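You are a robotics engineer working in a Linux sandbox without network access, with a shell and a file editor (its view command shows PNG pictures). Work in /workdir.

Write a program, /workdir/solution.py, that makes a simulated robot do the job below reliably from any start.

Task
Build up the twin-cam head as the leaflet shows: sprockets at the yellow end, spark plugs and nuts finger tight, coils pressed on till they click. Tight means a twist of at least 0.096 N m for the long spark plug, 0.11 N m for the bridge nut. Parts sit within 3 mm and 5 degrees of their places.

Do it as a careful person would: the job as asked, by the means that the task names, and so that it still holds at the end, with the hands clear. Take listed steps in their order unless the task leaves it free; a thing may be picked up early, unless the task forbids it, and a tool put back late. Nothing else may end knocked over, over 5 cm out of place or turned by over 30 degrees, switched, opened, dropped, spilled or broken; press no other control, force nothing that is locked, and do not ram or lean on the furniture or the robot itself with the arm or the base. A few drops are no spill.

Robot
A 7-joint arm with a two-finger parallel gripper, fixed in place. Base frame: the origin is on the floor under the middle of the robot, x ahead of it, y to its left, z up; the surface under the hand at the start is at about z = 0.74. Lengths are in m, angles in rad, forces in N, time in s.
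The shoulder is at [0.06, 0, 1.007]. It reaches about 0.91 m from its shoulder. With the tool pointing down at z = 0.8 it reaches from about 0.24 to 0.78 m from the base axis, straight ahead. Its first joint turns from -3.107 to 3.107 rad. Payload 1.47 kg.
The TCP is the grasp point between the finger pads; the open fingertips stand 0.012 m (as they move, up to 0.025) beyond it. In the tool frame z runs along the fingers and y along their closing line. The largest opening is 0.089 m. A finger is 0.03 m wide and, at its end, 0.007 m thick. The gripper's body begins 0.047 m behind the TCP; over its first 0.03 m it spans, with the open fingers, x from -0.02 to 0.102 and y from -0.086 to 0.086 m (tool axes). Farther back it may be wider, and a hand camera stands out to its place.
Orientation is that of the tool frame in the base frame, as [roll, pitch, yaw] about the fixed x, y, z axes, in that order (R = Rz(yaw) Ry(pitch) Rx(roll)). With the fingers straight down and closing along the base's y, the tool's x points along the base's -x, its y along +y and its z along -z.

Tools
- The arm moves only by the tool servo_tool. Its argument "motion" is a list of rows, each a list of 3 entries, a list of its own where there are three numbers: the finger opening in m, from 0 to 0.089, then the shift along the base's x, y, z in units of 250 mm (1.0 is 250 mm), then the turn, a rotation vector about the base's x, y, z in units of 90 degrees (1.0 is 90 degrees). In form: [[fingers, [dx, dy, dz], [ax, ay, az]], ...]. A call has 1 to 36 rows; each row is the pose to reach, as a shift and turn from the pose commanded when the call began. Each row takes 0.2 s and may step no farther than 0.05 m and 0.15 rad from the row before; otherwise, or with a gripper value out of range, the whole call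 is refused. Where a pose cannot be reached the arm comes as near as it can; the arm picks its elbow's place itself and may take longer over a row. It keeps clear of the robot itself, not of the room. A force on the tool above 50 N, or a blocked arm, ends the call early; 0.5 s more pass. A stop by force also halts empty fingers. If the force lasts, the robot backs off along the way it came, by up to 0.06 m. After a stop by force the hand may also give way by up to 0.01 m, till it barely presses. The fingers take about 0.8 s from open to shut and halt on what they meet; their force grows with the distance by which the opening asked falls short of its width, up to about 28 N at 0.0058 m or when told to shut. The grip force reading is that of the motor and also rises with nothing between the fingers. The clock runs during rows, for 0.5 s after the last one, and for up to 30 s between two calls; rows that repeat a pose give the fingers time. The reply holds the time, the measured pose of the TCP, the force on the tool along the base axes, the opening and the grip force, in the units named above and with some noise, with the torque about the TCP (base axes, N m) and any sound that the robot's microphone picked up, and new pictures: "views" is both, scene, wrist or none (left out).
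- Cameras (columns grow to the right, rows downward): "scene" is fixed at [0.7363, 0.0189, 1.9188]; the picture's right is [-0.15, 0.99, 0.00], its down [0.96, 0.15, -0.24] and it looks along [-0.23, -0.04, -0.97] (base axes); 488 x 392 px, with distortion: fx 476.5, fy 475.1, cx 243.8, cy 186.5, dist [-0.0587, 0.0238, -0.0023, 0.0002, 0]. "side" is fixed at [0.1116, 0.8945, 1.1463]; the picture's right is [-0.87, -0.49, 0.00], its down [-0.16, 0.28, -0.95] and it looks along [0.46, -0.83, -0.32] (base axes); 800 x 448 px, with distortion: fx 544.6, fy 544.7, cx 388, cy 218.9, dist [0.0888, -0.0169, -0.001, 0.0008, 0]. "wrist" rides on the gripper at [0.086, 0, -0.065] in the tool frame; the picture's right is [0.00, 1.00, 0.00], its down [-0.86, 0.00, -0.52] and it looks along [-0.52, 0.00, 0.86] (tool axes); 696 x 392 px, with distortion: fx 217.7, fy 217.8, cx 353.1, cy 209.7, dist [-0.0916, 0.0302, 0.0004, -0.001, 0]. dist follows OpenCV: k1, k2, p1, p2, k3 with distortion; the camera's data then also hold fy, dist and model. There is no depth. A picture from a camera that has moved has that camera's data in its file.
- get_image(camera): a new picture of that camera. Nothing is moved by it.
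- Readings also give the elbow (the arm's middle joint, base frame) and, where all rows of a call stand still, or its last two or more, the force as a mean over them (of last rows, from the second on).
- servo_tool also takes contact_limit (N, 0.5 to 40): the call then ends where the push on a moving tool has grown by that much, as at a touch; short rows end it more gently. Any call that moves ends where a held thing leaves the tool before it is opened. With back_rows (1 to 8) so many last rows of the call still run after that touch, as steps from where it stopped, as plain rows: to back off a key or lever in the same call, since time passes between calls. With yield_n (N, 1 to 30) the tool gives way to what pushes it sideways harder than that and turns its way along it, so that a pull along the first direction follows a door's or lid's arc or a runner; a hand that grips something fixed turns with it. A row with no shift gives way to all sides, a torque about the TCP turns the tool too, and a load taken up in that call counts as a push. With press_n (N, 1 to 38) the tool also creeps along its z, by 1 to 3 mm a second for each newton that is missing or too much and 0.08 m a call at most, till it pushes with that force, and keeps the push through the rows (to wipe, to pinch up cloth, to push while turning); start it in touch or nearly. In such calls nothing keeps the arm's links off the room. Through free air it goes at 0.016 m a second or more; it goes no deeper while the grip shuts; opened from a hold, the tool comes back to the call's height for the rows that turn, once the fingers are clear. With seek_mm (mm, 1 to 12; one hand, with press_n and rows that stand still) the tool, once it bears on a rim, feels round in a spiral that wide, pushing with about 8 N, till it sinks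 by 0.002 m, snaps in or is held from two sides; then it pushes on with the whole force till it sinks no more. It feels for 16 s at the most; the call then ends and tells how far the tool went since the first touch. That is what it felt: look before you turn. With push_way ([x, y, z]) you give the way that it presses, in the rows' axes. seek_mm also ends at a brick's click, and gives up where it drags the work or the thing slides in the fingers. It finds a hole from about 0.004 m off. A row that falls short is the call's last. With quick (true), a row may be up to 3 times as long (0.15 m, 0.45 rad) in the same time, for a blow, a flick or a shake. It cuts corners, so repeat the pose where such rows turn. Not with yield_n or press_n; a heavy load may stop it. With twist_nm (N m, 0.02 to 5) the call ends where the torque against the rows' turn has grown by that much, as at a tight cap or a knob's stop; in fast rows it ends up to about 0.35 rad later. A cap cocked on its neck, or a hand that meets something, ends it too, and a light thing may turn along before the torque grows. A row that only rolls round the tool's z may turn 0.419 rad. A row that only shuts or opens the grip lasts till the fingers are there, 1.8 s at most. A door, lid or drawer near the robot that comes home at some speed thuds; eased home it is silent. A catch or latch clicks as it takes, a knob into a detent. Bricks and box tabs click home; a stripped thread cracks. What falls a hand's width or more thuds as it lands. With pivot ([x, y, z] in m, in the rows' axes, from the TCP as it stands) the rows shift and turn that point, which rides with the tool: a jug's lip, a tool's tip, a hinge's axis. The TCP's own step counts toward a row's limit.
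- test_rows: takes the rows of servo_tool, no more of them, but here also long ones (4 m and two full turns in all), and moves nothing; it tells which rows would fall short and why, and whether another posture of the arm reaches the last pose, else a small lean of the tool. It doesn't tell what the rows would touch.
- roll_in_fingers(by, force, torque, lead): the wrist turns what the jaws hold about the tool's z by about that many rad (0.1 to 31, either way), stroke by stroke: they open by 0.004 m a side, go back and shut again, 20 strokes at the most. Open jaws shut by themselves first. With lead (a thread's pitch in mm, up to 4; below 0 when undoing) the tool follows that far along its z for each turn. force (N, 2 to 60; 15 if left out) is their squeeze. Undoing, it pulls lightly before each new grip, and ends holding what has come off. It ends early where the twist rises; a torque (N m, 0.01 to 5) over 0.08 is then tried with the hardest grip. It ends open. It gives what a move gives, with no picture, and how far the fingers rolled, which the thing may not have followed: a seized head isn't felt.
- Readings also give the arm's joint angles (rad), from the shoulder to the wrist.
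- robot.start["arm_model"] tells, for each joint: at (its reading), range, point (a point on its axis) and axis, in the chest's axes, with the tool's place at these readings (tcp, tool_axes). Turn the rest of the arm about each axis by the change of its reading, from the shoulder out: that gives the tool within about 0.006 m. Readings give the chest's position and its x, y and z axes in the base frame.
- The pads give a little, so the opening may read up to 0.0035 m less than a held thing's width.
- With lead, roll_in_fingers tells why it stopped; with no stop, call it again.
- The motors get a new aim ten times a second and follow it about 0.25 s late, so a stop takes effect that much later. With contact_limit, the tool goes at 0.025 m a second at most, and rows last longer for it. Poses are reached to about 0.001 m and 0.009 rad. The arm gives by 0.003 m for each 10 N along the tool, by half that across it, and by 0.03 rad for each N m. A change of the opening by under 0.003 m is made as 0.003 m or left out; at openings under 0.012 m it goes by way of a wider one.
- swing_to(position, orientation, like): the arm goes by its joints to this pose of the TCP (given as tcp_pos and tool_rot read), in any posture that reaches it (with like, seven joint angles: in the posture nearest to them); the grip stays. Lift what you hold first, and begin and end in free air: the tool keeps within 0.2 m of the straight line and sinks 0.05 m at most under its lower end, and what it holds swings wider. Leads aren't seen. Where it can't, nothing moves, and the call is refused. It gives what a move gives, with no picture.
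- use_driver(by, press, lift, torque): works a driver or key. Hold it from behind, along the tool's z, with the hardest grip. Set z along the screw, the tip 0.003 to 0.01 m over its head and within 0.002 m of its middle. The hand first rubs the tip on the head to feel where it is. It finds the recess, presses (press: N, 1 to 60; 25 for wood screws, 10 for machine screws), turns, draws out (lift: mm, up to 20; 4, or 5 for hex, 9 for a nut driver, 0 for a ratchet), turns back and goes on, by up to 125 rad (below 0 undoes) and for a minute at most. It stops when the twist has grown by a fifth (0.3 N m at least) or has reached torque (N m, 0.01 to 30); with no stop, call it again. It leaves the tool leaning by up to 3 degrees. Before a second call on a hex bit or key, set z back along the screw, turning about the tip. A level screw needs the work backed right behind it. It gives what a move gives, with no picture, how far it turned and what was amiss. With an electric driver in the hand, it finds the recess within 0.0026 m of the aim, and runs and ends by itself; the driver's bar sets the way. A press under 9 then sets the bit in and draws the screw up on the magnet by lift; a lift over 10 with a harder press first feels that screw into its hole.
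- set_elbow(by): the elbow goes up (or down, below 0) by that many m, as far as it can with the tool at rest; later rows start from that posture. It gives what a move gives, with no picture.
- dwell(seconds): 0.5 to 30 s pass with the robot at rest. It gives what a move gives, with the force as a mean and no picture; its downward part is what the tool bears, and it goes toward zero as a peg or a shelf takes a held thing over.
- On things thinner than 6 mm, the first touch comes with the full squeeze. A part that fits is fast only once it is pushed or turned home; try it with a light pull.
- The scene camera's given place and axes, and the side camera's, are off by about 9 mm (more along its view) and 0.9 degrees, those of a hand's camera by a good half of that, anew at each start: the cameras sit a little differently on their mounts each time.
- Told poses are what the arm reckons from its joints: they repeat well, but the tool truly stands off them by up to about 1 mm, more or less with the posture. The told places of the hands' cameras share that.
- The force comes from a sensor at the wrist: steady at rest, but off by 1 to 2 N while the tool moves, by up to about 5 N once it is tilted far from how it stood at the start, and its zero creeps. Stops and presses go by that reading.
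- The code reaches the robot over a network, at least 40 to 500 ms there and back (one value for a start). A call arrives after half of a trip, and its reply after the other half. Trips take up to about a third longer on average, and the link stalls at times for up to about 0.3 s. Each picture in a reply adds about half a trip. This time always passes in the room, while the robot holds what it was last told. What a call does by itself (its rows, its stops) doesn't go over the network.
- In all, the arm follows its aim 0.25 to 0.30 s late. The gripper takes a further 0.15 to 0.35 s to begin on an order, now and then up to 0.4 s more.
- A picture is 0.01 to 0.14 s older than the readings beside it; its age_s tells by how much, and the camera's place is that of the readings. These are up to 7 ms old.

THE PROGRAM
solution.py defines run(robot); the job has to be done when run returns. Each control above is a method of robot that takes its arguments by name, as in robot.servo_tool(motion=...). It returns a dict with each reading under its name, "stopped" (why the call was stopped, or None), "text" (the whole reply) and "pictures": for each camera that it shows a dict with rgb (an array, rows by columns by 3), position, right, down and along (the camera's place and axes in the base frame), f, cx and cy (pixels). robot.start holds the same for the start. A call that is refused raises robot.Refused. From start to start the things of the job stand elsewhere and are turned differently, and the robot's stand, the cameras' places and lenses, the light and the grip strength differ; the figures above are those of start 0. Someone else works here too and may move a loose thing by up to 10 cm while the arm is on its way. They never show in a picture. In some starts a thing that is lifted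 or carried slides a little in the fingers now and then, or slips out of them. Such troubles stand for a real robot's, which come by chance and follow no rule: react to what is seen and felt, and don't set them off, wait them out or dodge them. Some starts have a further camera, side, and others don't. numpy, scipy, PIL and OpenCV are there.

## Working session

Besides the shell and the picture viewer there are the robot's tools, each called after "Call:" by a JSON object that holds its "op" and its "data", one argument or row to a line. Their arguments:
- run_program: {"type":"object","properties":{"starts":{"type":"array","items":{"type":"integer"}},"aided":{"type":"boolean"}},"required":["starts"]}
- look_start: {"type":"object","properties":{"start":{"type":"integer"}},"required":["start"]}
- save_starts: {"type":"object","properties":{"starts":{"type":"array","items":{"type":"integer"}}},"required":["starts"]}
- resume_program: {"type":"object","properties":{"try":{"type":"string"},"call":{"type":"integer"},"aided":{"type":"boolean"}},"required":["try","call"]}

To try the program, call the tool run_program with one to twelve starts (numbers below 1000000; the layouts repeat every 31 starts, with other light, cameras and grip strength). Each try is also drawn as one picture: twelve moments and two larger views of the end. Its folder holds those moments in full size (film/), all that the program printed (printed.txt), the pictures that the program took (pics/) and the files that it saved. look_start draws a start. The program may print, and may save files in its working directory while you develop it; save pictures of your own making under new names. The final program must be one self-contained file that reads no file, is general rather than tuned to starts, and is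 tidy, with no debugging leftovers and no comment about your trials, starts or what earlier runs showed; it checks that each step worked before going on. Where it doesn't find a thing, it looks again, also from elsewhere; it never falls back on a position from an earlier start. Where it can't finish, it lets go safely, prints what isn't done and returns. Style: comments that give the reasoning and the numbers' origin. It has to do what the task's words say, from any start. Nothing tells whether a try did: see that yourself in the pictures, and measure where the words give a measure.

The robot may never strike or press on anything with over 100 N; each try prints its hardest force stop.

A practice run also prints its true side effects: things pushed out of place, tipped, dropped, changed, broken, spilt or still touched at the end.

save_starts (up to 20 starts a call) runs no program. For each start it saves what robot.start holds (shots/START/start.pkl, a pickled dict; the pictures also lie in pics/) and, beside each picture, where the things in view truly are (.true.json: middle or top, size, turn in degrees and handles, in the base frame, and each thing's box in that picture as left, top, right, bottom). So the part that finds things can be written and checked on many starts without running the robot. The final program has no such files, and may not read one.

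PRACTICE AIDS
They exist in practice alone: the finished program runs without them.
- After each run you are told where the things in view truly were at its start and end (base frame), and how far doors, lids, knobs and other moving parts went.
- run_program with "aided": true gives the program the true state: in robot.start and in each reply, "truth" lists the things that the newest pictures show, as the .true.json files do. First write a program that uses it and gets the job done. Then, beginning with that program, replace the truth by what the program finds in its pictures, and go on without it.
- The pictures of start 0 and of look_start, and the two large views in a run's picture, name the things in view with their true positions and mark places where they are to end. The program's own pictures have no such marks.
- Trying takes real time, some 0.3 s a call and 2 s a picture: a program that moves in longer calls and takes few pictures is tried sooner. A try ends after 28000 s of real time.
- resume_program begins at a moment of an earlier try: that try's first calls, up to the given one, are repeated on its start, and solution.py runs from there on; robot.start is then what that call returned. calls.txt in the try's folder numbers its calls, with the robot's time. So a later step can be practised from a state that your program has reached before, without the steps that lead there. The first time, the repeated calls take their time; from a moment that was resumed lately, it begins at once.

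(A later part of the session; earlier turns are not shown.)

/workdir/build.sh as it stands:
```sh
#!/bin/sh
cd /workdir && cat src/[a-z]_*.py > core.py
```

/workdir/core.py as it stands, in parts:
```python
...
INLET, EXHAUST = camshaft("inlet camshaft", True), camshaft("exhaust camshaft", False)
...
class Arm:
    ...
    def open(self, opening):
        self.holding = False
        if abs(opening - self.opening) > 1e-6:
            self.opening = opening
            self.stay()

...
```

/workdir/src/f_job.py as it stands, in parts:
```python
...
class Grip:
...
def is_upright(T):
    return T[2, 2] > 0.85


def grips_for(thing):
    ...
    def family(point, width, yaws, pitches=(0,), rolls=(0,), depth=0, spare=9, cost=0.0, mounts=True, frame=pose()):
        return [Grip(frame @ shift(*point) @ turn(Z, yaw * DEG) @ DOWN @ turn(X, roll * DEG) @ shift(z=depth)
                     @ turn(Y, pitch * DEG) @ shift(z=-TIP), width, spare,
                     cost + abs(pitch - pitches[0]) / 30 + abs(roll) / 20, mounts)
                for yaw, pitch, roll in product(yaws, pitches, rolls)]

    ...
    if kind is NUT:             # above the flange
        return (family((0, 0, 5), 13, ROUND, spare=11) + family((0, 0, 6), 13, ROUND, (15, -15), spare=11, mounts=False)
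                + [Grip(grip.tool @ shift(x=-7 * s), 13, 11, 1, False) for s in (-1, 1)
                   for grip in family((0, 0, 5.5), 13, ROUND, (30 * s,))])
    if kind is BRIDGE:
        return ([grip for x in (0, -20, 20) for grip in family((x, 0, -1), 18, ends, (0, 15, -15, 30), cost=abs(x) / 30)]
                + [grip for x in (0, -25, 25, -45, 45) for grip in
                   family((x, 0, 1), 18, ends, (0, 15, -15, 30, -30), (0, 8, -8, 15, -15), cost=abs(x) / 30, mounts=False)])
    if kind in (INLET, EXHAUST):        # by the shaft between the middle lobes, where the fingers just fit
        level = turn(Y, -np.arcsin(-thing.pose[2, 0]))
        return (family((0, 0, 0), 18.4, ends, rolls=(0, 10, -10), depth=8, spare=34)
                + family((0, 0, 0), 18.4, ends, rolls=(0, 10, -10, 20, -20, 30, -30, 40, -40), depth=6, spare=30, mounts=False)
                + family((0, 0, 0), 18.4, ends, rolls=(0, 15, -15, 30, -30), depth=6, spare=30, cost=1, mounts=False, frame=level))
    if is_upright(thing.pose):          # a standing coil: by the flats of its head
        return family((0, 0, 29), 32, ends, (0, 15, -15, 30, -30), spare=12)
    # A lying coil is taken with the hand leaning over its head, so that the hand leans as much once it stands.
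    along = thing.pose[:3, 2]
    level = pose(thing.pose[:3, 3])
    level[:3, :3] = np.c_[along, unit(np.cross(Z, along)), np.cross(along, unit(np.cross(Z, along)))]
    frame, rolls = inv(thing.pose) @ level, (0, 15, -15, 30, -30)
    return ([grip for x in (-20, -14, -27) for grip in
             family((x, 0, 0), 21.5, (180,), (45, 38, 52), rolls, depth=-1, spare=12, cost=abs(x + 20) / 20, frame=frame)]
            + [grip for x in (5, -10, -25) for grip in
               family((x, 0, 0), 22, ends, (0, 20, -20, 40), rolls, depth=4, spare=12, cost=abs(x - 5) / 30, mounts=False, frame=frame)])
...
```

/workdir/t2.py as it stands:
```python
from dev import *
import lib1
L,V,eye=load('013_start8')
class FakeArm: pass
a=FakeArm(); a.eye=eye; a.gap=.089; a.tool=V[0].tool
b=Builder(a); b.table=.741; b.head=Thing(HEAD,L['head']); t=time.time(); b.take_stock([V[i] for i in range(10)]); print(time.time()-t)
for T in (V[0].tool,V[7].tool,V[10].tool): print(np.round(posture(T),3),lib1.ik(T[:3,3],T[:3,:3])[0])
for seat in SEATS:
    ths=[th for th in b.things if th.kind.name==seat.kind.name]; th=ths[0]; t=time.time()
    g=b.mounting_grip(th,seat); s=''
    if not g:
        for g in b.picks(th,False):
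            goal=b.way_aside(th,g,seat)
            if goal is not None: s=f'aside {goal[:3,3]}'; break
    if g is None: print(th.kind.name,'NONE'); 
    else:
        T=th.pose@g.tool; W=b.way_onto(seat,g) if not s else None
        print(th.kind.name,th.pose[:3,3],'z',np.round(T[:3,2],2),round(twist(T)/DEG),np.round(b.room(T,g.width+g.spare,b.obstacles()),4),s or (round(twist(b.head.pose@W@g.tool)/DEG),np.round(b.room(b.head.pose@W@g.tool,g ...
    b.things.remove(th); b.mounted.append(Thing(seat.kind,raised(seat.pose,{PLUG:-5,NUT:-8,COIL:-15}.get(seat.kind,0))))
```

View /workdir/v/a.png

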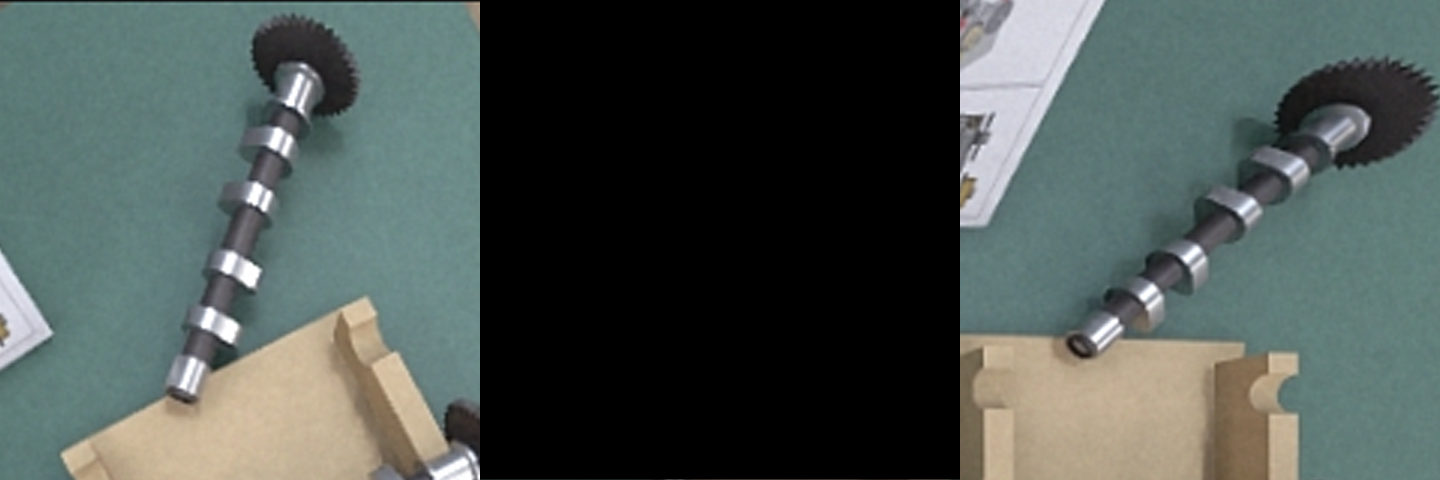

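```bash
cd /workdir && cut -c1-150 runs/009_start0/printed.txt | tail -32; ls runs/009_start0
```

```text
swing 2.4 0.0 [ 0.44 -0.05 -0.    2.   -0.    1.19  0.61] [ 0.45 -0.05 -0.01  2.01  0.    1.18  0.61] [ 0.  -0.1 -0.9] ['stops so far: 1, the hardest 
up 317.5 [0.4755, 0.1957, 1.0003] F [-0.1, -0.6, -1.3] T [0.09, -0.04, 0.01] g 0.018 27.6 None
swing 2.0 0.0 [-0.27  0.19 -0.    1.77  0.    1.18 -0.27] [-0.25  0.19 -0.02  1.77  0.    1.18 -0.27] [ 0.1 -0.4  0.2] ['stops so far: 1, the hardest 
touch 323.7 [0.5702, -0.1425, 0.8825] F [-1.0, 0.1, 1.2] T [0.03, 0.09, -0.01] g 0.018 28.2 stopped in row 1: the force on the tool changed by as much
swing 1.9 0.0 [ 0.32 -0.26  0.    2.22  0.    1.19  0.59] [ 0.31 -0.27  0.01  2.22 -0.    1.18  0.6 ] [-0.6  0.5  0.2] ['stops so far: 1, the hardest 
up 335.7 [0.437, 0.1234, 0.9998] F [0.0, -0.3, -1.5] T [0.05, -0.03, 0.01] g 0.018 28.2 None
swing 2.2 0.0 [0.08 0.13 0.   1.85 0.   1.17 0.08] [ 0.18  0.13 -0.11  1.85  0.02  1.16  0.08] [-0.4  0.7  0.3] ['stops so far: 1, the hardest at 84 N
touch 342.9 [0.5697, 0.0414, 0.8824] F [0.0, -0.2, -0.2] T [0.05, -0.1, 0.01] g 0.018 28.3 stopped in row 1: the force on the tool changed by as much 
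swing 2.0 0.0 [0.95 0.06 0.   1.87 0.   1.21 0.95] [ 0.91  0.06  0.04  1.87 -0.    1.2   0.96] [-0.1  0.2  0.1] ['stops so far: 1, the hardest at 84 N
up 354.9 [0.3476, 0.4024, 1.0009] F [0.0, -0.3, -0.3] T [0.05, -0.02, 0.02] g 0.0132 27.9 None
swing 2.0 0.0 [ 0.09 -0.09 -0.    2.11 -0.    1.13  0.09] [ 0.11 -0.1  -0.02  2.11  0.    1.13  0.09] [ 0.2 -0.7  0.6] ['stops so far: 1, the hardest 
touch 359.8 [0.5012, 0.0417, 0.9059] F [-0.6, -0.3, 1.1] T [0.06, -0.07, 0.01] g 0.0132 27.4 stopped in row 1: the force on the tool changed by as muc
roll 421.3 [0.5013, 0.0416, 0.9016] F [-0.3, -0.3, 0.0] T [0.05, -0.05, 0.02] g 0.0212 0.0 None
[3.136, -0.004, -2.623] 18.326 7 ['mean force: [-0.27, -0.24, 0.05]', 'stops so far: 1, the hardest at 84 N']
roll 481.6 [0.5019, 0.0421, 0.8991] F [-0.5, -0.6, -0.1] T [0.09, -0.1, 0.02] g 0.0212 0.1 None
[3.14, 0.005, -2.63] 15.708 6 ['mean force: [-0.24, -0.5, 0.0]', 'stops so far: 1, the hardest at 84 N']
roll 515.2 [0.5004, 0.0409, 0.8981] F [-0.3, -0.6, 0.0] T [0.1, -0.07, 0.01] g 0.0212 0.0 the twist at the wrist rose to the torque asked for
[-3.138, 0.002, 0.803] 3.438 4 ['mean force: [-0.4, -0.61, 0.02]', 'stops so far: 1, the hardest at 84 N', 'stopped: the twist at the wrist rose to th
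calls.txt
film
film.png
pics
printed.txt
shots.pkl
solution.py
```

```bash
cd /workdir && cut -c1-130 runs/008_start0/printed.txt | grep -v swing | tail -22; grep -n "84 N" runs/*/printed.txt | head -2 | cut -c1-300
```

```text
['mean force: [-0.25, -0.21, -6.51]']
up 308.5 [0.6138, -0.3133, 0.9703] F [-0.4, -0.2, -6.6] T [0.32, -0.08, 0.01] g 0.018 27.9 None
touch 314.6 [0.5245, -0.0511, 0.8637] F [0.1, -0.7, -5.4] T [0.34, -0.05, 0.13] g 0.0184 27.5 stopped in row 1: the force on the t
FLY None time: 321.0
tcp_pos: [0.6932, -0.2864, 0.952]
tool_rot: [-3.14, -0.003, -1.572]
wrist_force: [-0.4, -0.4, 0.2]
ft_torque: [0.06, -0.07, 0.01]
finger_gap: 0.05
grasp_force: 0.1
joint angles: [2.597, -1.213, -2.077, 0.283, -0.997, 1.778, 1.279]
elbow: [0.326, -0.108, 1.0859]
out of reach, approached as far as the arm can: row 8 (row 8: the arm is stretched; short by 0.03 m and 0.0 rad)
joints allow a turn about the tool's z of: [1.745, -4.363]
chest position: [-0.0001, 0.0, 1.0068]
chest axes: [[1.0, 0.0, 0.0], [0.0, 1.0, 0.0], [0.0, 0.0, 1.0]]
down 325.4 [0.7039, -0.3106, 0.8006] F [-0.4, -0.2, 0.2] T [0.04, -0.07, 0.01] g 0.05 0.0 None
grip 327.0 [0.7041, -0.3107, 0.8006] F [-2.6, 0.2, 0.6] T [0.06, 0.0, 0.04] g 0.0184 28.5 None
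up 329.0 [0.7043, -0.3099, 0.8201] F [0.0, -0.3, -5.3] T [0.18, -0.01, 0.01] g 0.0184 27.8 None
['mean force: [0.0, -0.34, -5.3]']
up 331.7 [0.7022, -0.3089, 0.8853] F [-0.1, -0.5, -5.6] T [0.2, -0.04, 0.0] g 0.0184 27.7 None
touch 338.2 [0.6149, -0.0499, 0.8643] F [-0.3, -0.3, -5.1] T [0.2, -0.06, 0.02] g 0.0184 27.8 stopped in row 1: the force on the t
runs/009_start0/printed.txt:1:swing 2.4 0.0 [ 0.44 -0.05 -0.    2.   -0.    1.19  0.61] [ 0.45 -0.05 -0.01  2.01  0.    1.18  0.61] [ 0.  -0.1 -0.9] ['stops so far: 1, the hardest at 84 N']
runs/009_start0/printed.txt:3:swing 2.0 0.0 [-0.27  0.19 -0.    1.77  0.    1.18 -0.27] [-0.25  0.19 -0.02  1.77  0.    1.18 -0.27] [ 0.1 -0.4  0.2] ['stops so far: 1, the hardest at 84 N']
```

```bash
cd /workdir && python - <<'EOF'
p='src/f_job.py'; s=open(p).read()
old=s[s.index("    if kind in (INLET, EXHAUST):        # by the shaft"):s.index("    if is_upright(thing.pose):          # a standing coil")]
new='''    if kind in (INLET, EXHAUST):
        # By the shaft between the middle lobes, where the fingers just fit as long as they stand square to it.
        # To lean along the shaft they take it across the lobes at its centre of mass, which lies toward the sprocket.
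        return (family((0, 0, 0), 18.4, ends, rolls=(0, 10, -10), depth=8, spare=34)
                + family((0, 0, 0), 18.4, ends, rolls=(0, 10, -10, 20, -20, 30, -30), depth=6, spare=34, mounts=False)
                + family((40 if kind is INLET else 22, 3.5, 0), 37, ends, (0, 15, -15, 25, -25, 35, -35, 45, -45), (0, 12, -12),
                         depth=8, spare=20, cost=0.7, mounts=False))
'''
s=s.replace(old,new)
open(p,'w').write(s)
EOF
./build.sh; python t2.py | grep cam
```

```text
inlet camshaft [ 0.5999 -0.3195  0.785 ] z [ 0. -0. -1.] 60 [0.004  0.5325] (90, array([0.0072, 0.1393])) 0.1
exhaust camshaft [ 0.7895 -0.3764  0.7683] z [ 0.39 -0.66 -0.64] 7 [0.0035 0.2192] (89, array([0.0006, 0.7701])) 4.1
```

Call:
{"op": "run_program", "data": {
  "starts": [0],
  "aided": true
}}

```text
start 0: the program ran to its end; ended at 2108 s after 810 calls; force stops 0; side effects: none; picture: runs/014_start0/film.png
truly, at the start (base frame, m): bucket tappet middle [0.533, 0.255, 0.753], turned 155.0 degrees; bucket tappet middle [0.596, 0.421, 0.753], turned -119.0 degrees; bucket tappet middle [0.74, 0.245, 0.753], turned -10.0 degrees; bucket tappet middle [0.521, 0.437, 0.753], turned -101.0 degrees; bucket tappet middle [0.749, 0.332, 0.753], turned 41.0 degrees; bucket tappet middle [0.398, -0.013, 0.753], turned -34.0 degrees; bucket tappet middle [0.724, 0.45, 0.753], turned 107.0 degrees; bucket tappet middle [0.696, -0.037, 0.753], turned 117.0 degrees; inlet camshaft middle [0.614, -0.33, 0.783], turned -90.0 degrees; exhaust camshaft middle [0.704, -0.321, 0.783], turned -90.0 degrees; cam bridge middle [0.437, 0.123, 0.752], turned -106.0 degrees; cam bridge middle [0.476, 0.196, 0.752], turned 80.0 degrees; long spark plug middle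 [0.461, -0.213, 0.788], turned -101.0 degrees; long spark plug middle [0.45, -0.272, 0.788], turned -101.0 degrees; pencil coil middle [0.362, -0.318, 0.76], turned -170.0 degrees; pencil coil middle [0.418, -0.45, 0.762], turned -63.0 degrees
truly, at the end (base frame, m): bucket tappet middle [0.615, -0.028, 0.819], turned 123.0 degrees; bucket tappet middle [0.615, 0.007, 0.819], turned -101.0 degrees; bucket tappet middle [0.525, 0.008, 0.819], turned -132.0 degrees; bucket tappet middle [0.525, -0.072, 0.819], turned -146.0 degrees; bucket tappet middle [0.525, -0.109, 0.819], turned 70.0 degrees; bucket tappet middle [0.525, -0.028, 0.819], turned -22.0 degrees; bucket tappet middle [0.615, -0.108, 0.819], turned -143.0 degrees; bucket tappet middle [0.615, -0.072, 0.819], turned 118.0 degrees; inlet camshaft middle [0.525, -0.069, 0.847], turned -90.0 degrees; exhaust camshaft middle [0.615, -0.06, 0.847], turned -90.0 degrees; cam bridge middle [0.57, 0.041, 0.86], turned 90.0 degrees; cam bridge middle [0.571, -0.142, 0.86], turned 90.0 degrees; long spark plug middle [0.57, -0.01, 0.848], turned -66.0 degrees; long spark plug middle [0.57, -0.09, 0.848], turned -81.0 degrees; pencil coil middle [0.362, -0.318, 0.76], turned -170.0 degrees; pencil coil middle [0.418, -0.45, 0.762], turned -63.0 degrees
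tappet: the fingers shut to 0 mm on the tappet
tappet: it slipped out of the fingers
tappet: it slipped out of the fingers
nut: it slipped out of the fingers
nut: the nut does not look as expected
nut: the nut does not look as expected
```

```bash
cd /workdir && wc -l runs/014_start0/log.txt && cut -c1-190 runs/014_start0/log.txt | sed 's/ q \[.*//' | head -120
```

```text
545 runs/014_start0/log.txt
  look 0 sweep 4 [0.3619 0.4477 1.05  ]
  look 1 sweep 6 [0.5367 0.2534 1.0498]
  look 2 sweep 10 [ 0.5996 -0.      1.0494]
  look 3 sweep 13 [ 0.536  -0.2533  1.0496]
  look 4 sweep 15 [ 0.3614 -0.4472  1.0502]
  look 5 sweep 17 [ 0.2685 -0.3607  1.0616]
  look 6 sweep 20 [ 0.4207 -0.2084  1.063 ]
  look 7 sweep 23 [0.4759 0.0003 1.0621]
  look 8 sweep 26 [0.4207 0.2081 1.0629]
  look 9 sweep 29 [0.2684 0.3603 1.0619]
  look 10 calibrate 36 [ 0.5739 -0.0498  0.9498]
  look 11 calibrate 40 [ 0.5747 -0.0511  0.95  ]
  look 12 calibrate 44 [ 0.5746 -0.0502  0.9498]
  look 13 calibrate 49 [ 0.5746 -0.0507  0.9501]
  fit 0 calibrate head [10, 11, 12, 13] [ 0.5697 -0.0506  0.82  ] d [ 0.1  0.  -0. ] [0. 0. 0.] share 0.96
  look 14 calibrate 58 [ 0.5663 -0.0912  0.9399]
  look 15 calibrate 63 [ 0.5298 -0.0464  0.9399]
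  look 16 calibrate 67 [ 0.5745 -0.0109  0.9399]
  fit 1 calibrate head [10, 11, 12, 13, 14, 15, 16, 2, 3, 6, 7] [ 0.5697 -0.0505  0.8208] d [-0.   0.   0.8] [ 0.   0.  -0.1] share 0.97
eye [-0.0001  0.001   0.0004 -0.0105  0.002  -0.0013] table 0.7408 head [ 0.5697 -0.0505  0.8208] -90.04
    leaflet [0.7735 0.037  0.7408] 0
    tray [0.639  0.2485 0.7408] 90
    cradle [ 0.6565 -0.3105  0.7408] 90
    rack [ 0.4425 -0.306   0.7408] -101
    inlet camshaft [ 0.6134 -0.3121  0.7841] -90
    exhaust camshaft [ 0.7035 -0.3118  0.7848] -90
    bridge [0.4764 0.1946 0.7521] 170
    bridge [0.4368 0.1221 0.7521] 164
    coil [ 0.3618 -0.3201  0.7529] -81
    coil [ 0.423  -0.446   0.7622] 118
    spark plug [ 0.4611 -0.2139  0.7888] 0
    spark plug [ 0.4494 -0.2728  0.7887] 0
    tappet [0.5206 0.4365 0.7537] 0
    tappet [0.5952 0.4201 0.7538] 0
    tappet [0.7233 0.4498 0.7536] 0
    tappet [0.7483 0.3308 0.7534] 0
    tappet [0.5331 0.2551 0.7539] 0
    tappet [0.7392 0.2437 0.7533] 0
    tappet [ 0.3993 -0.0138  0.7538] 0
    tappet [ 0.695  -0.0377  0.7535] 0
    nut [0.3464 0.4029 0.7408] 0
    nut [0.3614 0.2012 0.7408] 0
    nut [0.5121 0.3219 0.7408] 0
    nut [0.4259 0.2904 0.7409] 0
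>> mount spark plug [-0.04   0.     0.033] 67
  look 17 look_at 91 [ 0.4245 -0.1793  0.8631]
  fit 41 refit spark plug [17] [ 0.4606 -0.2134  0.7889] d [-0.5  0.5  0. ] [ 0.   0.1 -0. ] share 0.79
>> take spark plug [ 0.4606 -0.2134  0.7889] z[-0.   -0.01 -1.  ] twist 2 mounts True 91
  look 18 take 96 [ 0.4602 -0.2133  0.8756]
  fit 42 take spark plug [18] [ 0.461  -0.2139  0.7888] d [ 0.4 -0.5 -0.1] [ 0.1  0.  -0. ] share 0.92
  fit 43 take spark plug [17, 18] [ 0.4605 -0.2137  0.7886] d [-0.1 -0.2 -0.2] [ 0.2  0.2 -0. ] share 0.85
   shut  [ 0.4613 -0.2134  0.8138] gap 0.0104 F [0.1, 0.0, 0.2] T [0.03, 0.02, 0.0]  ['mean force: [0.13, -0.19, -0.01]']
  look 19 insert 112 [ 0.5701 -0.011   0.9402]
  fit 44 locate_head head [19] [ 0.5698 -0.0505  0.8209] d [0.2 0.  0.1] [0. 0. 0.] share 0.94
  fit 45 check_grip spark plug [19] [ 0.5698 -0.011   0.9149] d [-0.3  0.   0.7] [0. 0. 0.] share 0.17
  stop feel 118 [0.5701, -0.0103, 0.8789] F [0.2, -0.4, 0.3] g 0.0104 stopped in row 10: the force on the tool changed by as much as was asked; the commanded pose now lies on the row's line,
   insert  [ 0.5701 -0.0103  0.8789] gap 0.0104 F [0.2, -0.4, 0.3] T [0.05, 0.03, 0.0]  []
  stop g 232 [0.57, -0.0103, 0.8742] F [0.0, -0.4, 0.0] g 0.0164 the twist at the wrist rose to the torque asked for ['mean force: [-0.11, -0.37, 0.0]', 'fingers rolled: 6.336', 'strokes: 6'
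   screw  [ 0.57   -0.0103  0.8742] gap 0.0164 F [0.0, -0.4, 0.0] T [0.08, -0.02, 0.0] 24.836 ['mean force: [-0.11, -0.37, 0.0]', 'fingers rolled: 6.336', 'strokes: 6']
  look 20 mount 234 [ 0.5697 -0.0104  0.9441]
  fit 46 mount spark plug [20] [ 0.5698 -0.0106  0.8488] d [-0.  -0.1 -0.1] [0. 0. 0.] share 0.9
   real 139
>> mount spark plug [0.04  0.    0.033] 234
  look 21 look_at 244 [ 0.4351 -0.2511  0.8753]
  fit 47 refit spark plug [21] [ 0.4498 -0.2724  0.7887] d [ 0.4  0.4 -0. ] [-0.5  0.  -0. ] share 0.83
>> take spark plug [ 0.4498 -0.2724  0.7887] z[ 0.   -0.01 -1.  ] twist -5 mounts True 244
  look 22 take 248 [ 0.4499 -0.2719  0.8744]
  fit 48 take spark plug [22] [ 0.4496 -0.2728  0.7887] d [-0.3 -0.4 -0. ] [-0.   0.1 -0. ] share 0.94
  fit 49 take spark plug [21, 22] [ 0.4493 -0.2727  0.7885] d [-0.6 -0.2 -0.2] [-0.2  0.3 -0. ] share 0.92
   shut  [ 0.4494 -0.2723  0.8145] gap 0.0104 F [-0.1, -0.1, 0.1] T [0.07, -0.05, 0.01]  ['mean force: [-0.19, -0.26, 0.16]']
  look 23 insert 262 [ 0.5687 -0.0911  0.9393]
  fit 50 locate_head head [23] [ 0.5697 -0.0507  0.8208] d [-0.1 -0.2 -0.1] [ 0.   0.  -0.1] share 0.98
  fit 51 check_grip spark plug [23] [ 0.5686 -0.0911  0.9136] d [-0.2  0.   0.3] [ 0.1  0.3 -0. ] share 0.17
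  stop feel 266 [0.5698, -0.0904, 0.8795] F [-0.4, 0.1, 0.4] g 0.0104 stopped in row 10: the force on the tool changed by as much as was asked; the commanded pose now lies on the row's line,
   insert  [ 0.5698 -0.0904  0.8795] gap 0.0104 F [-0.4, 0.1, 0.4] T [0.03, -0.04, 0.01]  []
  stop g 370 [0.5697, -0.0903, 0.8742] F [-0.1, -0.2, -0.2] g 0.0172 the twist at the wrist rose to the torque asked for ['mean force: [-0.1, -0.19, -0.15]', 'fingers rolled: 6.336', 'stroke
   screw  [ 0.5697 -0.0903  0.8742] gap 0.0172 F [-0.1, -0.2, -0.2] T [0.04, -0.02, 0.02] 24.836 ['mean force: [-0.1, -0.19, -0.15]', 'fingers rolled: 6.336', 'strokes: 5']
  look 24 mount 372 [ 0.569  -0.0901  0.9448]
  fit 52 mount spark plug [24] [ 0.5696 -0.0905  0.8486] d [ 0.   0.2 -0.2] [0. 0. 0.] share 0.85
   real 131
>> mount tappet [-0.022 -0.045 -0.001] 372
  look 25 look_at 382 [ 0.3593 -0.0122  0.8334]
  fit 53 refit tappet [25] [ 0.3981 -0.013   0.7537] d [-1.2  0.9 -0. ] [0. 0. 0.] share 0.98
>> take tappet [ 0.3981 -0.013   0.7537] z[-0. -0. -1.] twist 13 mounts True 382
  look 26 take 387 [ 0.3979 -0.0129  0.8416]
  fit 54 take tappet [26] [ 0.3989 -0.0132  0.7537] d [ 0.9 -0.2 -0.1] [0. 0. 0.] share 0.91
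  fit 55 take tappet [25, 26] [ 0.3983 -0.013   0.7532] d [ 0.3 -0.  -0.5] [0. 0. 0.] share 0.98
   shut  [ 0.3984 -0.0137  0.7825] gap 0.028 F [-0.4, -0.5, 0.5] T [0.08, -0.1, 0.01]  ['mean force: [-0.2, -0.4, 0.23]']
  look 27 insert 405 [ 0.524  -0.029   0.8845]
  fit 56 locate_head head [27] [ 0.5698 -0.0506  0.8209] d [0.1 0.1 0.1] [0.  0.  0.2] share 0.9
  fit 57 check_grip tappet [27] [ 0.5235 -0.0288  0.8558] d [-0.5  0.  -0.2] [-0.  -0.9 -0. ] share 0.85
  stop feel 410 [0.5249, -0.0285, 0.848] F [0.5, -0.4, 0.9] g 0.028 stopped in row 5: the force on the tool changed by as much as was asked; the commanded pose now lies on the row's line, as
   insert  [ 0.5249 -0.0285  0.848 ] gap 0.028 F [0.5, -0.4, 0.9] T [0.07, -0.08, 0.02]  []
  look 28 mount 414 [ 0.524  -0.0286  0.9182]
  fit 58 mount tappet [28] [ 0.5247 -0.0285  0.8193] d [-0.1  0.1 -0.6] [0. 0. 0.] share 0.53
   real 36
>> mount tappet [-0.022  0.045 -0.001] 414
  look 29 look_at 423 [0.498  0.236  0.8339]
  fit 59 refit tappet [29] [0.5327 0.2549 0.7539] d [-0.4 -0.2  0. ] [0. 0. 0.] share 1.0
>> take tappet [0.5327 0.2549 0.7539] z[ 0. -0. -1.] twist -2 mounts True 423
  look 30 take 427 [0.5326 0.2547 0.8419]
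  fit 60 take tappet [30] [0.5332 0.2551 0.7539] d [0.5 0.2 0. ] [0. 0. 0.] share 0.83
  fit 61 take tappet [29, 30] [0.5329 0.2549 0.7537] d [ 0.2  0.  -0.2] [0. 0. 0.] share 0.88
   shut  [0.533  0.2548 0.7823] gap 0.0276 F [-0.4, -0.3, -0.1] T [0.02, -0.08, 0.02]  ['mean force: [-0.41, -0.26, -0.05]']
  look 31 insert 444 [ 0.615  -0.0289  0.8852]
  fit 62 locate_head head [31] [ 0.5698 -0.0507  0.821 ] d [ 0.  -0.1  0.1] [0.  0.  0.1] share 0.77
  fit 63 check_grip tappet [31] [ 0.6148 -0.0289  0.8565] d [-0.1  0.1 -0.2] [-0.  -1.4  0. ] share 0.56
  stop feel 449 [0.6152, -0.0288, 0.8483] F [-0.8, -0.5, 0.3] g 0.0276 stopped in row 5: the force on the tool changed by as much as was asked; the commanded pose now lies on the row's line,
   insert  [ 0.6152 -0.0288  0.8483] gap 0.0276 F [-0.8, -0.5, 0.3] T [0.08, -0.09, 0.02]  []
  look 32 mount 453 [ 0.6149 -0.0287  0.9183]
  fit 64 mount tappet [32] [ 0.6147 -0.0286  0.8185] d [-0.1 -0.  -1.5] [0. 0. 0.] share 0.5
   real 36
>> mount tappet [ 0.022 -0.045 -0.001] 453
  look 33 look_at 462 [0.4917 0.409  0.8343]
  fit 65 refit tappet [33] [0.521  0.4364 0.7537] d [ 0.4 -0.1  0. ] [0. 0. 0.] share 1.0
>> take tappet [0.521  0.4364 0.7537] z[ 0. -0. -1.] twist -2 mounts True 462
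  look 34 take 467 [0.5206 0.436  0.8423]
  fit 66 take tappet [34] [0.5216 0.4366 0.7537] d [0.7 0.2 0. ] [0. 0. 0.] share 0.88
  fit 67 take tappet [33, 34] [0.5211 0.4364 0.7535] d [ 0.1  0.1 -0.2] [0. 0. 0.] share 0.86
   shut  [0.5218 0.4367 0.7819] gap 0.0276 F [-0.2, -0.5, 0.2] T [0.07, -0.05, 0.02]  ['mean force: [-0.25, -0.48, 0.04]']
```

View /workdir/runs/014_start0/film.png

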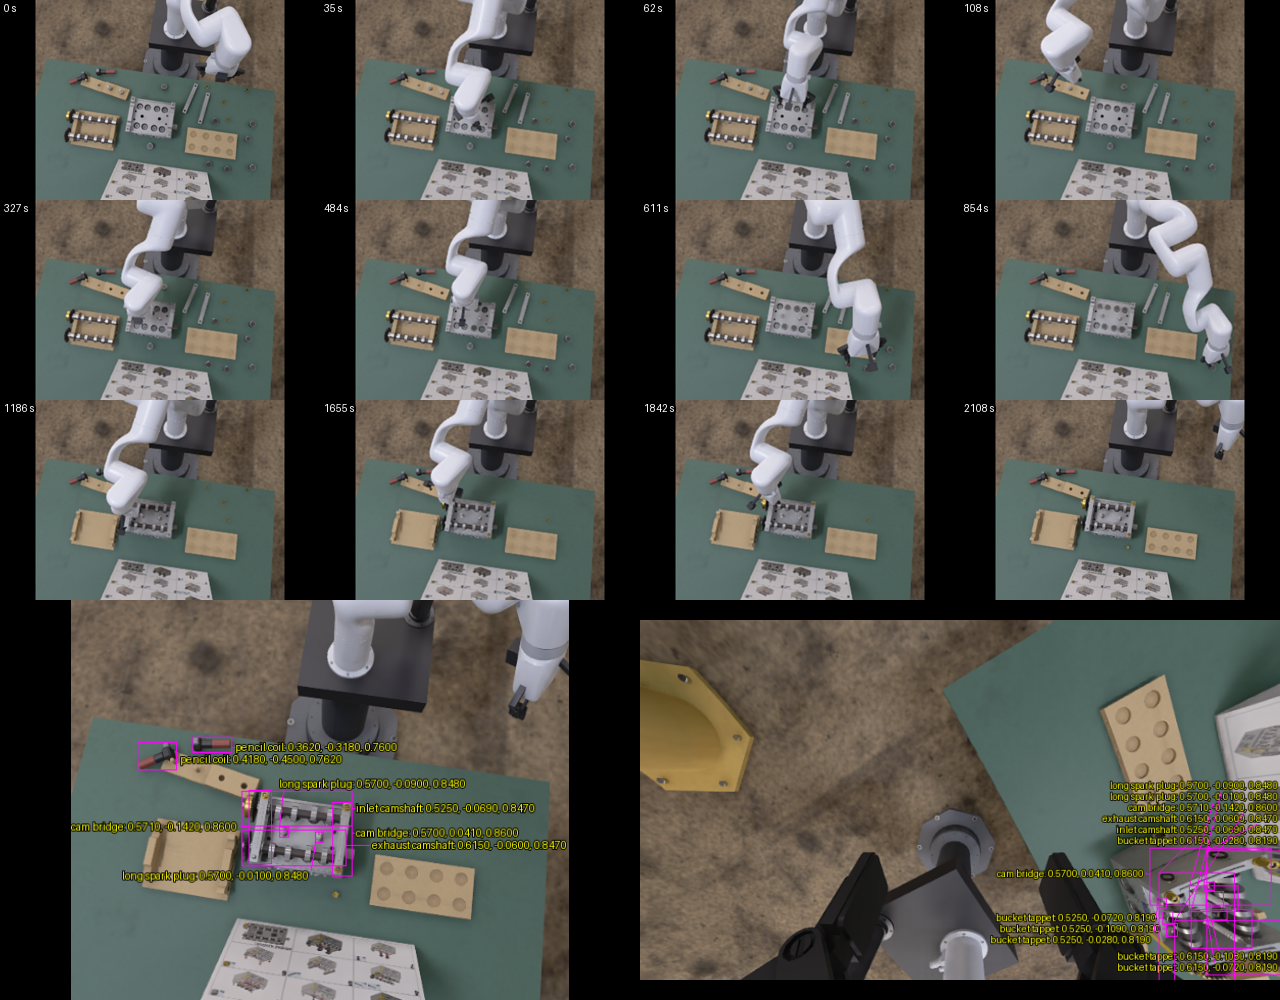

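```bash
cd /workdir && cat > lg.sh <<'EOF'
#!/bin/bash
# lg.sh run from to
sed -n "${2:-1},${3:-\$}p" runs/$1/log.txt | sed -e 's/ q \[.*//' -e "s/stopped in row [0-9]*: the force on the tool changed.*/touch/" -e "s/'mean force: [^]]*]'//" -e 's/  */ /g' | grep -v "look [0-9]* sweep" | cut -c1-200
EOF
chmod +x lg.sh; grep -n "TROUBLE\|>> mount\|>> recover" runs/014_start0/log.txt | cut -c1-90 | tail -32; ./lg.sh 014_start0 190 262 | grep -v "^ [a-z ]* \[.*\] -\?[0-9]*$"
```

```text
97:>> mount tappet [-0.022  0.045 -0.001] 414
113:>> mount tappet [ 0.022 -0.045 -0.001] 453
129:>> mount tappet [ 0.022  0.045 -0.001] 494
145:>> mount tappet [-0.058 -0.045 -0.001] 535
153:!! TROUBLE mount the fingers shut to 0 mm on the tappet
154:>> recover  560
183:>> mount tappet [-0.058 -0.045 -0.001] 594
210:>> mount tappet [-0.058  0.045 -0.001] 696
235:>> mount tappet [ 0.058 -0.045 -0.001] 762
263:>> mount tappet [ 0.058  0.045 -0.001] 838
273:!! TROUBLE mount it slipped out of the fingers
274:>> recover  868
300:>> mount tappet [ 0.058  0.045 -0.001] 897
309:!! TROUBLE mount it slipped out of the fingers
310:>> recover  931
336:>> mount tappet [ 0.058  0.045 -0.001] 965
352:>> mount inlet camshaft [ 0.    -0.045  0.027] 1011
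370:>> mount exhaust camshaft [0.    0.045 0.027] 1055
388:>> mount bridge [-0.092   0.      0.0385] 1103
404:>> mount bridge [0.092  0.     0.0385] 1150
420:>> mount nut [-0.092  -0.0685  0.0574] 1192
438:>> mount nut [-0.092   0.0685  0.0574] 1384
456:>> mount nut [ 0.092  -0.0685  0.0574] 1574
474:>> mount nut [0.092  0.0685 0.0574] 1958
483:!! TROUBLE mount it slipped out of the fingers
484:>> recover  1986
502:>> mount nut [0.092  0.0685 0.0574] 2017
505:!! TROUBLE mount the nut does not look as expected
506:>> recover  2032
524:>> mount nut [0.092  0.0685 0.0574] 2062
527:!! TROUBLE mount the nut does not look as expected
528:>> recover  2077
 shut [0.7359 0.24 0.7781] gap 0.0276 F [-0.2, -0.7, -0.5] T [0.1, -0.05, 0.05] []
>> put_down 629
 stop feel 640 [0.4784, 0.2618, 0.7782] F [-0.3, -0.3, -0.2] g 0.0276 touch
 look 55 look_at 646 [0.4501 0.2444 0.8332]
 fit 111 refit tappet [55] [0.4834 0.2654 0.7531] d [-0.6 0.1 0. ] [ 0. 0. -0.] share 1.0
>> take tappet [0.4834 0.2654 0.7531] z[ 0. 0. -1.] twist 0 mounts True 646
 look 56 take 651 [0.4825 0.2646 0.8411]
 fit 112 take tappet [56] [0.4835 0.2652 0.7531] d [ 0.2 -0.1 0. ] [0. 0. 0.] share 0.81
 fit 113 take tappet [55, 56] [0.4834 0.2654 0.7531] d [ 0. -0. 0.] [0. 0. 0.] share 0.91
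 shut [0.4832 0.2653 0.7818] gap 0.0276 F [-0.2, -0.5, -0.5] T [0.07, -0.05, 0.02] []
 look 57 insert 669 [0.5245 0.0079 0.8851]
 fit 114 locate_head head [57] [ 0.57 -0.0509 0.8211] d [ 0. -0.7 -0.1] [ 0. 0. -0.] share 0.67
 fit 115 check_grip tappet [57] [0.5245 0.0081 0.8564] d [ 0.1 0.2 -0.2] [-0.8 -0.2 0. ] share 0.66
 stop feel 673 [0.5251, 0.0075, 0.8617] F [-0.2, -0.3, -0.7] g 0.0276 touch
 stay {'press_n': 8, 'seek_mm': 4, 'push_way': [0, 0, -1]} [0.523 0.0079 0.848 ] gap 0.0276 F [14.3, -5.8, 3.8] T [-0.06, -0.36, 0.11] [, 'the tool went since the first touch: [-0.0017, 0.0003, 0.0001
 stop feel 692 [0.5231, 0.0077, 0.848] F [-0.1, 0.0, 0.3] g 0.0276 touch
 insert [0.5231 0.0077 0.848 ] gap 0.0276 F [-0.1, 0.0, 0.3] T [0.05, -0.05, 0.01] []
 look 58 mount 696 [0.5212 0.008 0.9179]
 fit 116 mount tappet [58] [0.5248 0.0071 0.8189] d [-0.2 -0. -1.2] [ 0. 0. -0.] share 0.44
 real 96
>> mount tappet [-0.058 0.045 -0.001] 696
 look 59 look_at 706 [0.6131 0.4063 0.8338]
 fit 117 refit tappet [59] [0.6453 0.4312 0.7538] d [0.3 0.1 0. ] [0. 0. 0.] share 0.98
>> take tappet [0.6453 0.4312 0.7538] z[ 0.22 0.13 -0.97] twist 6 mounts False 706
 look 60 take 710 [0.6261 0.4198 0.8362]
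 fit 118 take tappet [60] [0.646 0.4313 0.7538] d [ 0.7 0. -0. ] [0. 0. 0.] share 0.97
 fit 119 take tappet [59, 60] [0.6457 0.4312 0.7536] d [ 0.4 0. -0.3] [0. 0. 0.] share 0.93
 shut [0.6399 0.4284 0.7787] gap 0.0276 F [-0.4, -0.3, -0.4] T [0.04, -0.07, 0.03] []
>> put_down 720
 stop feel 724 [0.4422, 0.374, 0.7788] F [-0.5, -0.8, 0.1] g 0.0276 touch
 look 61 look_at 731 [0.4189 0.3474 0.8333]
 fit 120 refit tappet [61] [0.4481 0.3757 0.7536] d [-0.3 0.2 -0. ] [-0. 0. -0.] share 0.98
>> take tappet [0.4481 0.3757 0.7536] z[-0. -0. -1.] twist 0 mounts True 731
 look 62 take 736 [0.4485 0.3761 0.8422]
 fit 121 take tappet [62] [0.4484 0.3753 0.7536] d [ 0.3 -0.4 0. ] [0. 0. 0.] share 0.77
 fit 122 take tappet [61, 62] [0.4482 0.3756 0.7536] d [ 0.1 -0.1 -0. ] [0. 0. 0.] share 0.84
 shut [0.4482 0.3754 0.7826] gap 0.028 F [-0.4, -0.1, -0.6] T [0.03, -0.06, 0.01] []
 look 63 insert 754 [0.615 0.0071 0.885 ]
 fit 123 locate_head head [63] [ 0.5695 -0.0517 0.8212] d [-0.5 -0.9 0.1] [ 0. 0. -0.1] share 0.85
 fit 124 check_grip tappet [63] [0.615 0.0076 0.8558] d [ 0. 0.5 -0.7] [ 1.3 -0.4 0. ] share 0.56
 stop feel 759 [0.6148, 0.0066, 0.8482] F [-0.7, 0.1, -0.1] g 0.028 touch
 insert [0.6148 0.0066 0.8482] gap 0.028 F [-0.7, 0.1, -0.1] T [0.04, -0.07, 0.01] []
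 look 64 mount 762 [0.6147 0.0063 0.9182]
 fit 125 mount tappet [64] [0.6146 0.0062 0.8198] d [ 0. 0. -0.5] [0. 0. 0.] share 0.0
 real 54
>> mount tappet [ 0.058 -0.045 -0.001] 762
 look 65 look_at 772 [0.7118 0.3137 0.8334]
 fit 126 refit tappet [65] [0.7489 0.3317 0.7536] d [0.4 0.1 0. ] [0. 0. 0.] share 0.98
>> take tappet [0.7489 0.3317 0.7536] z[ 0.22 0.13 -0.97] twist -4 mounts False 772
 look 66 take 776 [0.729 0.3212 0.8369]
 fit 127 take tappet [66] [0.7494 0.3318 0.7536] d [0.5 0. 0. ] [0. 0. 0.] share 0.98
 fit 128 take tappet [65, 66] [0.7491 0.3317 0.7535] d [ 0.2 0. -0.1] [0. 0. 0.] share 0.94
 shut [0.7434 0.329 0.7789] gap 0.0276 F [-0.4, -0.2, -0.4] T [0.06, -0.06, 0.03] []
>> put_down 786
 stop feel 796 [0.4784, 0.2637, 0.7789] F [-0.5, -0.5, 0.1] g 0.0276 touch
 look 67 look_at 802 [0.4509 0.2438 0.8335]
 fit 129 refit tappet [67] [0.4844 0.2655 0.7538] d [-0.2 -0.1 -0. ] [ 0. -0. -0.] share 0.98
>> take tappet [0.4844 0.2655 0.7538] z[ 0. 0. -1.] twist 0 mounts True 802
 look 68 take 807 [0.4836 0.2661 0.8429]
 fit 130 take tappet [68] [0.4849 0.2652 0.7538] d [ 0.4 -0.2 -0. ] [-0. 0. 0.] share 0.8
 fit 131 take tappet [67, 68] [0.4846 0.2654 0.7537] d [ 0.2 -0.1 -0.1] [-0. 0. 0.] share 0.86
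 shut [0.4851 0.2654 0.7822] gap 0.028 F [-0.4, -0.4, -0.4] T [0.04, -0.06, 0.01] []
 look 69 insert 825 [ 0.5249 -0.1091 0.8847]
 fit 132 locate_head head [69] [ 0.57 -0.0508 0.821 ] d [ 0.5 0.9 -0.2] [0. 0. 0.3] share 0.57
 fit 133 check_grip tappet [69] [ 0.5249 -0.1092 0.8563] d [-0. -0.3 0.1] [ 1.3 -0.4 -0. ] share 0.68
 stop feel 830 [0.5255, -0.1084, 0.8627] F [-0.6, 1.1, -0.2] g 0.028 touch
 stop stay 833 [0.5249, -0.1083, 0.8482] F [-0.5, 0.1, 0.1] g 0.028 stopped in row 2: it sank and bears again, or is held from two sides; the commanded pose is now the measured one [, 'the tool went s
 stay {'press_n': 8, 'seek_mm': 4, 'push_way': [0, 0, -1]} [ 0.5249 -0.1083 0.8482] gap 0.028 F [-0.5, 0.1, 0.1] T [0.03, -0.06, 0.02] [, 'the tool went since the first touch: [-0.0006, 0.0007, -0.014
 stop feel 834 [0.5248, -0.1083, 0.8482] F [-0.8, -0.2, 0.1] g 0.028 touch
 insert [ 0.5248 -0.1083 0.8482] gap 0.028 F [-0.8, -0.2, 0.1] T [0.06, -0.06, 0.02] []
 look 70 mount 838 [ 0.5248 -0.1078 0.918 ]
 fit 134 mount tappet [70] [ 0.5248 -0.1089 0.8188] d [-0.3 0. -1.2] [0. 0. 0.] share 0.5
 real 67
```

```bash
cd /workdir && ./lg.sh 014_start0 145 183; echo; ./lg.sh 014_start0 263 420 | grep -v "^ [a-z ]* \[.*\] -\?[0-9]*$" | grep -v " look \|fit [0-9]* take" | cut -c1-170
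```

```text
>> mount tappet [-0.058 -0.045 -0.001] 535
 look 41 look_at 546 [0.5632 0.396 0.833 ]
 fit 77 refit tappet [41] [0.5956 0.4201 0.7538] d [ 0.4 -0. 0. ] [0. 0. 0.] share 0.98
>> take tappet [0.5956 0.4201 0.7538] z[ 0. -0. -1.] twist -7 mounts True 546
 look 42 take 550 [0.5961 0.4203 0.8424]
 fit 78 take tappet [42] [0.5962 0.4206 0.7538] d [0.6 0.4 0. ] [0. 0. 0.] share 0.94
 fit 79 take tappet [41, 42] [0.5958 0.4202 0.7535] d [ 0.1 0.1 -0.3] [0. 0. 0.] share 0.9
 shut [0.5955 0.4194 0.7814] gap 0.0 F [-0.4, -0.5, -0.1] T [0.07, -0.08, 0.02] []
!! TROUBLE mount the fingers shut to 0 mm on the tappet
>> recover 560
 leaflet [0.773 0.037 0.7408] 0
 tray [0.639 0.2485 0.7408] 90
 cradle [ 0.6565 -0.3105 0.7408] 90
 rack [ 0.4435 -0.3005 0.7408] 79
 inlet camshaft [ 0.6137 -0.3121 0.7841] -90
 exhaust camshaft [ 0.7037 -0.3118 0.7845] -90
 bridge [0.4763 0.1946 0.752 ] 170
 bridge [0.4371 0.1219 0.7521] 164
 coil [ 0.3619 -0.3199 0.7529] -82
 coil [ 0.423 -0.4457 0.7625] 118
 tappet [0.6451 0.4311 0.7538] 0
 tappet [0.7231 0.4498 0.7537] 0
 tappet [0.7485 0.3316 0.7536] 0
 tappet [0.739 0.2439 0.7535] 0
 nut [0.3613 0.2012 0.7408] 0
 nut [0.3463 0.4032 0.7408] 0
 nut [0.5122 0.322 0.7409] 0
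 nut [0.4257 0.2905 0.7409] 0
>> mount tappet [-0.058 -0.045 -0.001] 594

>> mount tappet [ 0.058 0.045 -0.001] 838
 fit 135 refit tappet [71] [0.7237 0.45 0.7537] d [0.6 0.1 0. ] [0. 0. 0.] share 0.97
>> take tappet [0.7237 0.45 0.7537] z[ 0.43 0.25 -0.87] twist 4 mounts False 849
 shut [0.7128 0.444 0.7772] gap 0.0276 F [0.0, 0.2, 1.1] T [0.09, -0.08, 0.07] []
>> put_down 862
 stop travel 868 [0.4359, 0.3724, 1.0308] F [0.0, -0.4, -0.7] g 0.0 the held thing left the tool; the commanded pose is now the measured one ['heard: thud']
!! TROUBLE mount it slipped out of the fingers
>> recover 868
>> mount tappet [ 0.058 0.045 -0.001] 897
 fit 164 refit tappet [83] [0.461 0.3693 0.7537] d [-0.8 0.7 -0. ] [0. 0. 0.] share 0.97
>> take tappet [0.461 0.3693 0.7537] z[ 0. -0. -1.] twist -2 mounts True 915
 shut [0.4614 0.3686 0.7826] gap 0.028 F [-0.2, -0.4, -0.5] T [0.04, -0.04, 0.01] []
 stop move 931 [0.4615, 0.369, 0.9449] F [-0.3, 0.0, -0.6] g 0.0 stopped in row 7: the held thing left the tool; the commanded pose is now the measured one ['heard: thud'
!! TROUBLE mount it slipped out of the fingers
>> recover 931
>> mount tappet [ 0.058 0.045 -0.001] 965
 fit 192 refit tappet [95] [0.5263 0.2676 0.7538] d [-0.3 -0.1 0.1] [0. 0. 0.] share 0.84
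>> take tappet [0.5263 0.2676 0.7538] z[ 0. -0. -1.] twist -0 mounts True 982
 shut [0.5268 0.2675 0.7816] gap 0.028 F [-0.2, -0.3, -0.7] T [0.05, -0.05, 0.02] []
 fit 195 locate_head head [97] [ 0.5694 -0.0496 0.8211] d [-0.6 1.2 0.1] [ 0. 0. -0.2] share 0.8
 fit 196 check_grip tappet [97] [ 0.615 -0.1087 0.8564] d [-0. -0.1 0.7] [ 1.5 0.4 -0. ] share 0.59
 stop feel 1007 [0.6147, -0.1081, 0.8478] F [0.1, -1.0, 0.1] g 0.028 touch
 insert [ 0.6147 -0.1081 0.8478] gap 0.028 F [0.1, -1.0, 0.1] T [0.0, -0.11, 0.01] []
 fit 197 mount tappet [98] [ 0.6143 -0.1077 0.8177] d [-0. -0.1 -2.4] [0. 0. 0.] share 0.22
 real 34
>> mount inlet camshaft [ 0. -0.045 0.027] 1011
 fit 198 refit inlet camshaft [99, 100, 101] [ 0.6135 -0.3119 0.7836] d [-0.3 0.2 -0.5] [-0.1 -0. -0.1] share 0.91
>> take inlet camshaft [ 0.6135 -0.3119 0.7836] z[-0. -0. -1.] twist 61 mounts True 1022
 shut [ 0.6137 -0.3111 0.8005] gap 0.0184 F [-0.3, -0.1, -0.3] T [0.06, -0.07, 0.05] []
 fit 201 locate_head head [103] [ 0.57 -0.0506 0.8211] d [ 0.6 -0.9 0. ] [ 0. 0. -0.3] share 0.69
 fit 202 check_grip inlet camshaft [103] [ 0.5251 -0.05 0.8849] d [-0.1 -0.2 0.3] [ 0.1 -0. 0. ] share 0.84
 stop feel 1051 [0.5252, -0.0497, 0.8648] F [-1.3, -0.2, -5.6] g 0.0184 touch
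 insert [ 0.5252 -0.0497 0.8648] gap 0.0184 F [-1.3, -0.2, -5.6] T [0.07, -0.03, 0.2] []
 fit 203 mount inlet camshaft [104] [ 0.5249 -0.0503 0.847 ] d [-0.1 0. -1.1] [ 0. 0. -0.] share 0.79
 real 39
>> mount exhaust camshaft [0. 0.045 0.027] 1055
 fit 204 refit exhaust camshaft [105, 106, 107] [ 0.7024 -0.3112 0.7835] d [-1.2 0.7 -1.3] [ 0.1 -0. -0.3] share 0.88
>> take exhaust camshaft [ 0.7024 -0.3112 0.7835] z[ 0.17 -0. -0.98] twist 65 mounts True 1072
 shut [ 0.6992 -0.311 0.8009] gap 0.0188 F [0.0, -0.4, -0.4] T [0.08, -0.07, 0.04] []
 fit 207 locate_head head [109] [ 0.5693 -0.0499 0.8212] d [-0.7 0.6 0. ] [0. 0. 0.2] share 0.8
 fit 208 check_grip exhaust camshaft [109] [ 0.615 -0.051 0.8839] d [ 0.1 0.4 -0.2] [ 0. -0. 0.] share 0.78
 stop feel 1100 [0.6119, -0.0501, 0.865] F [-0.4, -0.1, -5.5] g 0.0188 touch
 insert [ 0.6119 -0.0501 0.865 ] gap 0.0188 F [-0.4, -0.1, -5.5] T [0.1, -0.04, 0.0] []
 fit 209 mount exhaust camshaft [110] [ 0.6148 -0.0501 0.8473] d [ 0.5 -0. -0.8] [0. 0. 0.] share 0.8
 real 40
>> mount bridge [-0.092 0. 0.0385] 1103
 fit 210 refit bridge [111] [0.4365 0.1229 0.7525] d [-0.6 1. 0.3] [ 0. 0. -0.1] share 0.81
>> take bridge [0.4365 0.1229 0.7525] z[ 0. 0. -1.] twist -146 mounts True 1113
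 shut [0.4356 0.1237 0.7773] gap 0.018 F [-0.7, -0.3, -0.5] T [0.02, -0.12, 0.0] []
 fit 213 locate_head head [113] [ 0.5705 -0.051 0.8213] d [ 1.2 -1.1 0.2] [ 0. 0. -0.1] share 0.79
 fit 214 check_grip bridge [113] [0.5711 0.0421 0.9155] d [ 1.1 -0.1 0.4] [-0. -1.4 0. ] share 0.77
 stop feel 1146 [0.5703, 0.0409, 0.8853] F [-0.2, -0.2, 0.0] g 0.018 touch
 insert [0.5703 0.0409 0.8853] gap 0.018 F [-0.2, -0.2, 0.0] T [0.06, -0.09, 0.01] []
 fit 215 mount bridge [114] [0.5709 0.0413 0.861 ] d [0. 0.2 1.1] [ 0. 0. -0.] share 0.49
 real 40
>> mount bridge [0.092 0. 0.0385] 1150
 fit 216 refit bridge [115] [0.4759 0.1951 0.7525] d [-0.6 0.8 0.3] [ 0. 0. -0.] share 0.81
>> take bridge [0.4759 0.1951 0.7525] z[-0. -0. -1.] twist 35 mounts True 1159
 shut [0.4768 0.1955 0.7764] gap 0.018 F [-0.3, 0.1, -0.4] T [0.02, -0.12, 0.02] []
 fit 219 locate_head head [117] [ 0.5703 -0.0503 0.8214] d [-0.2 0.7 0. ] [0. 0. 0.4] share 0.76
 fit 220 check_grip bridge [117] [ 0.5701 -0.144 0.9138] d [-0.3 0.1 -0.8] [0. 0.1 0. ] share 0.67
 stop feel 1188 [0.571, -0.1426, 0.8839] F [-0.8, -0.4, -0.7] g 0.018 touch
 insert [ 0.571 -0.1426 0.8839] gap 0.018 F [-0.8, -0.4, -0.7] T [0.06, -0.13, 0.0] []
 fit 221 mount bridge [118] [ 0.5709 -0.1426 0.8603] d [ 0.4 -0.3 0.5] [0. 0. 0.] share 0.62
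 real 37
>> mount nut [-0.092 -0.0685 0.0574] 1192
```

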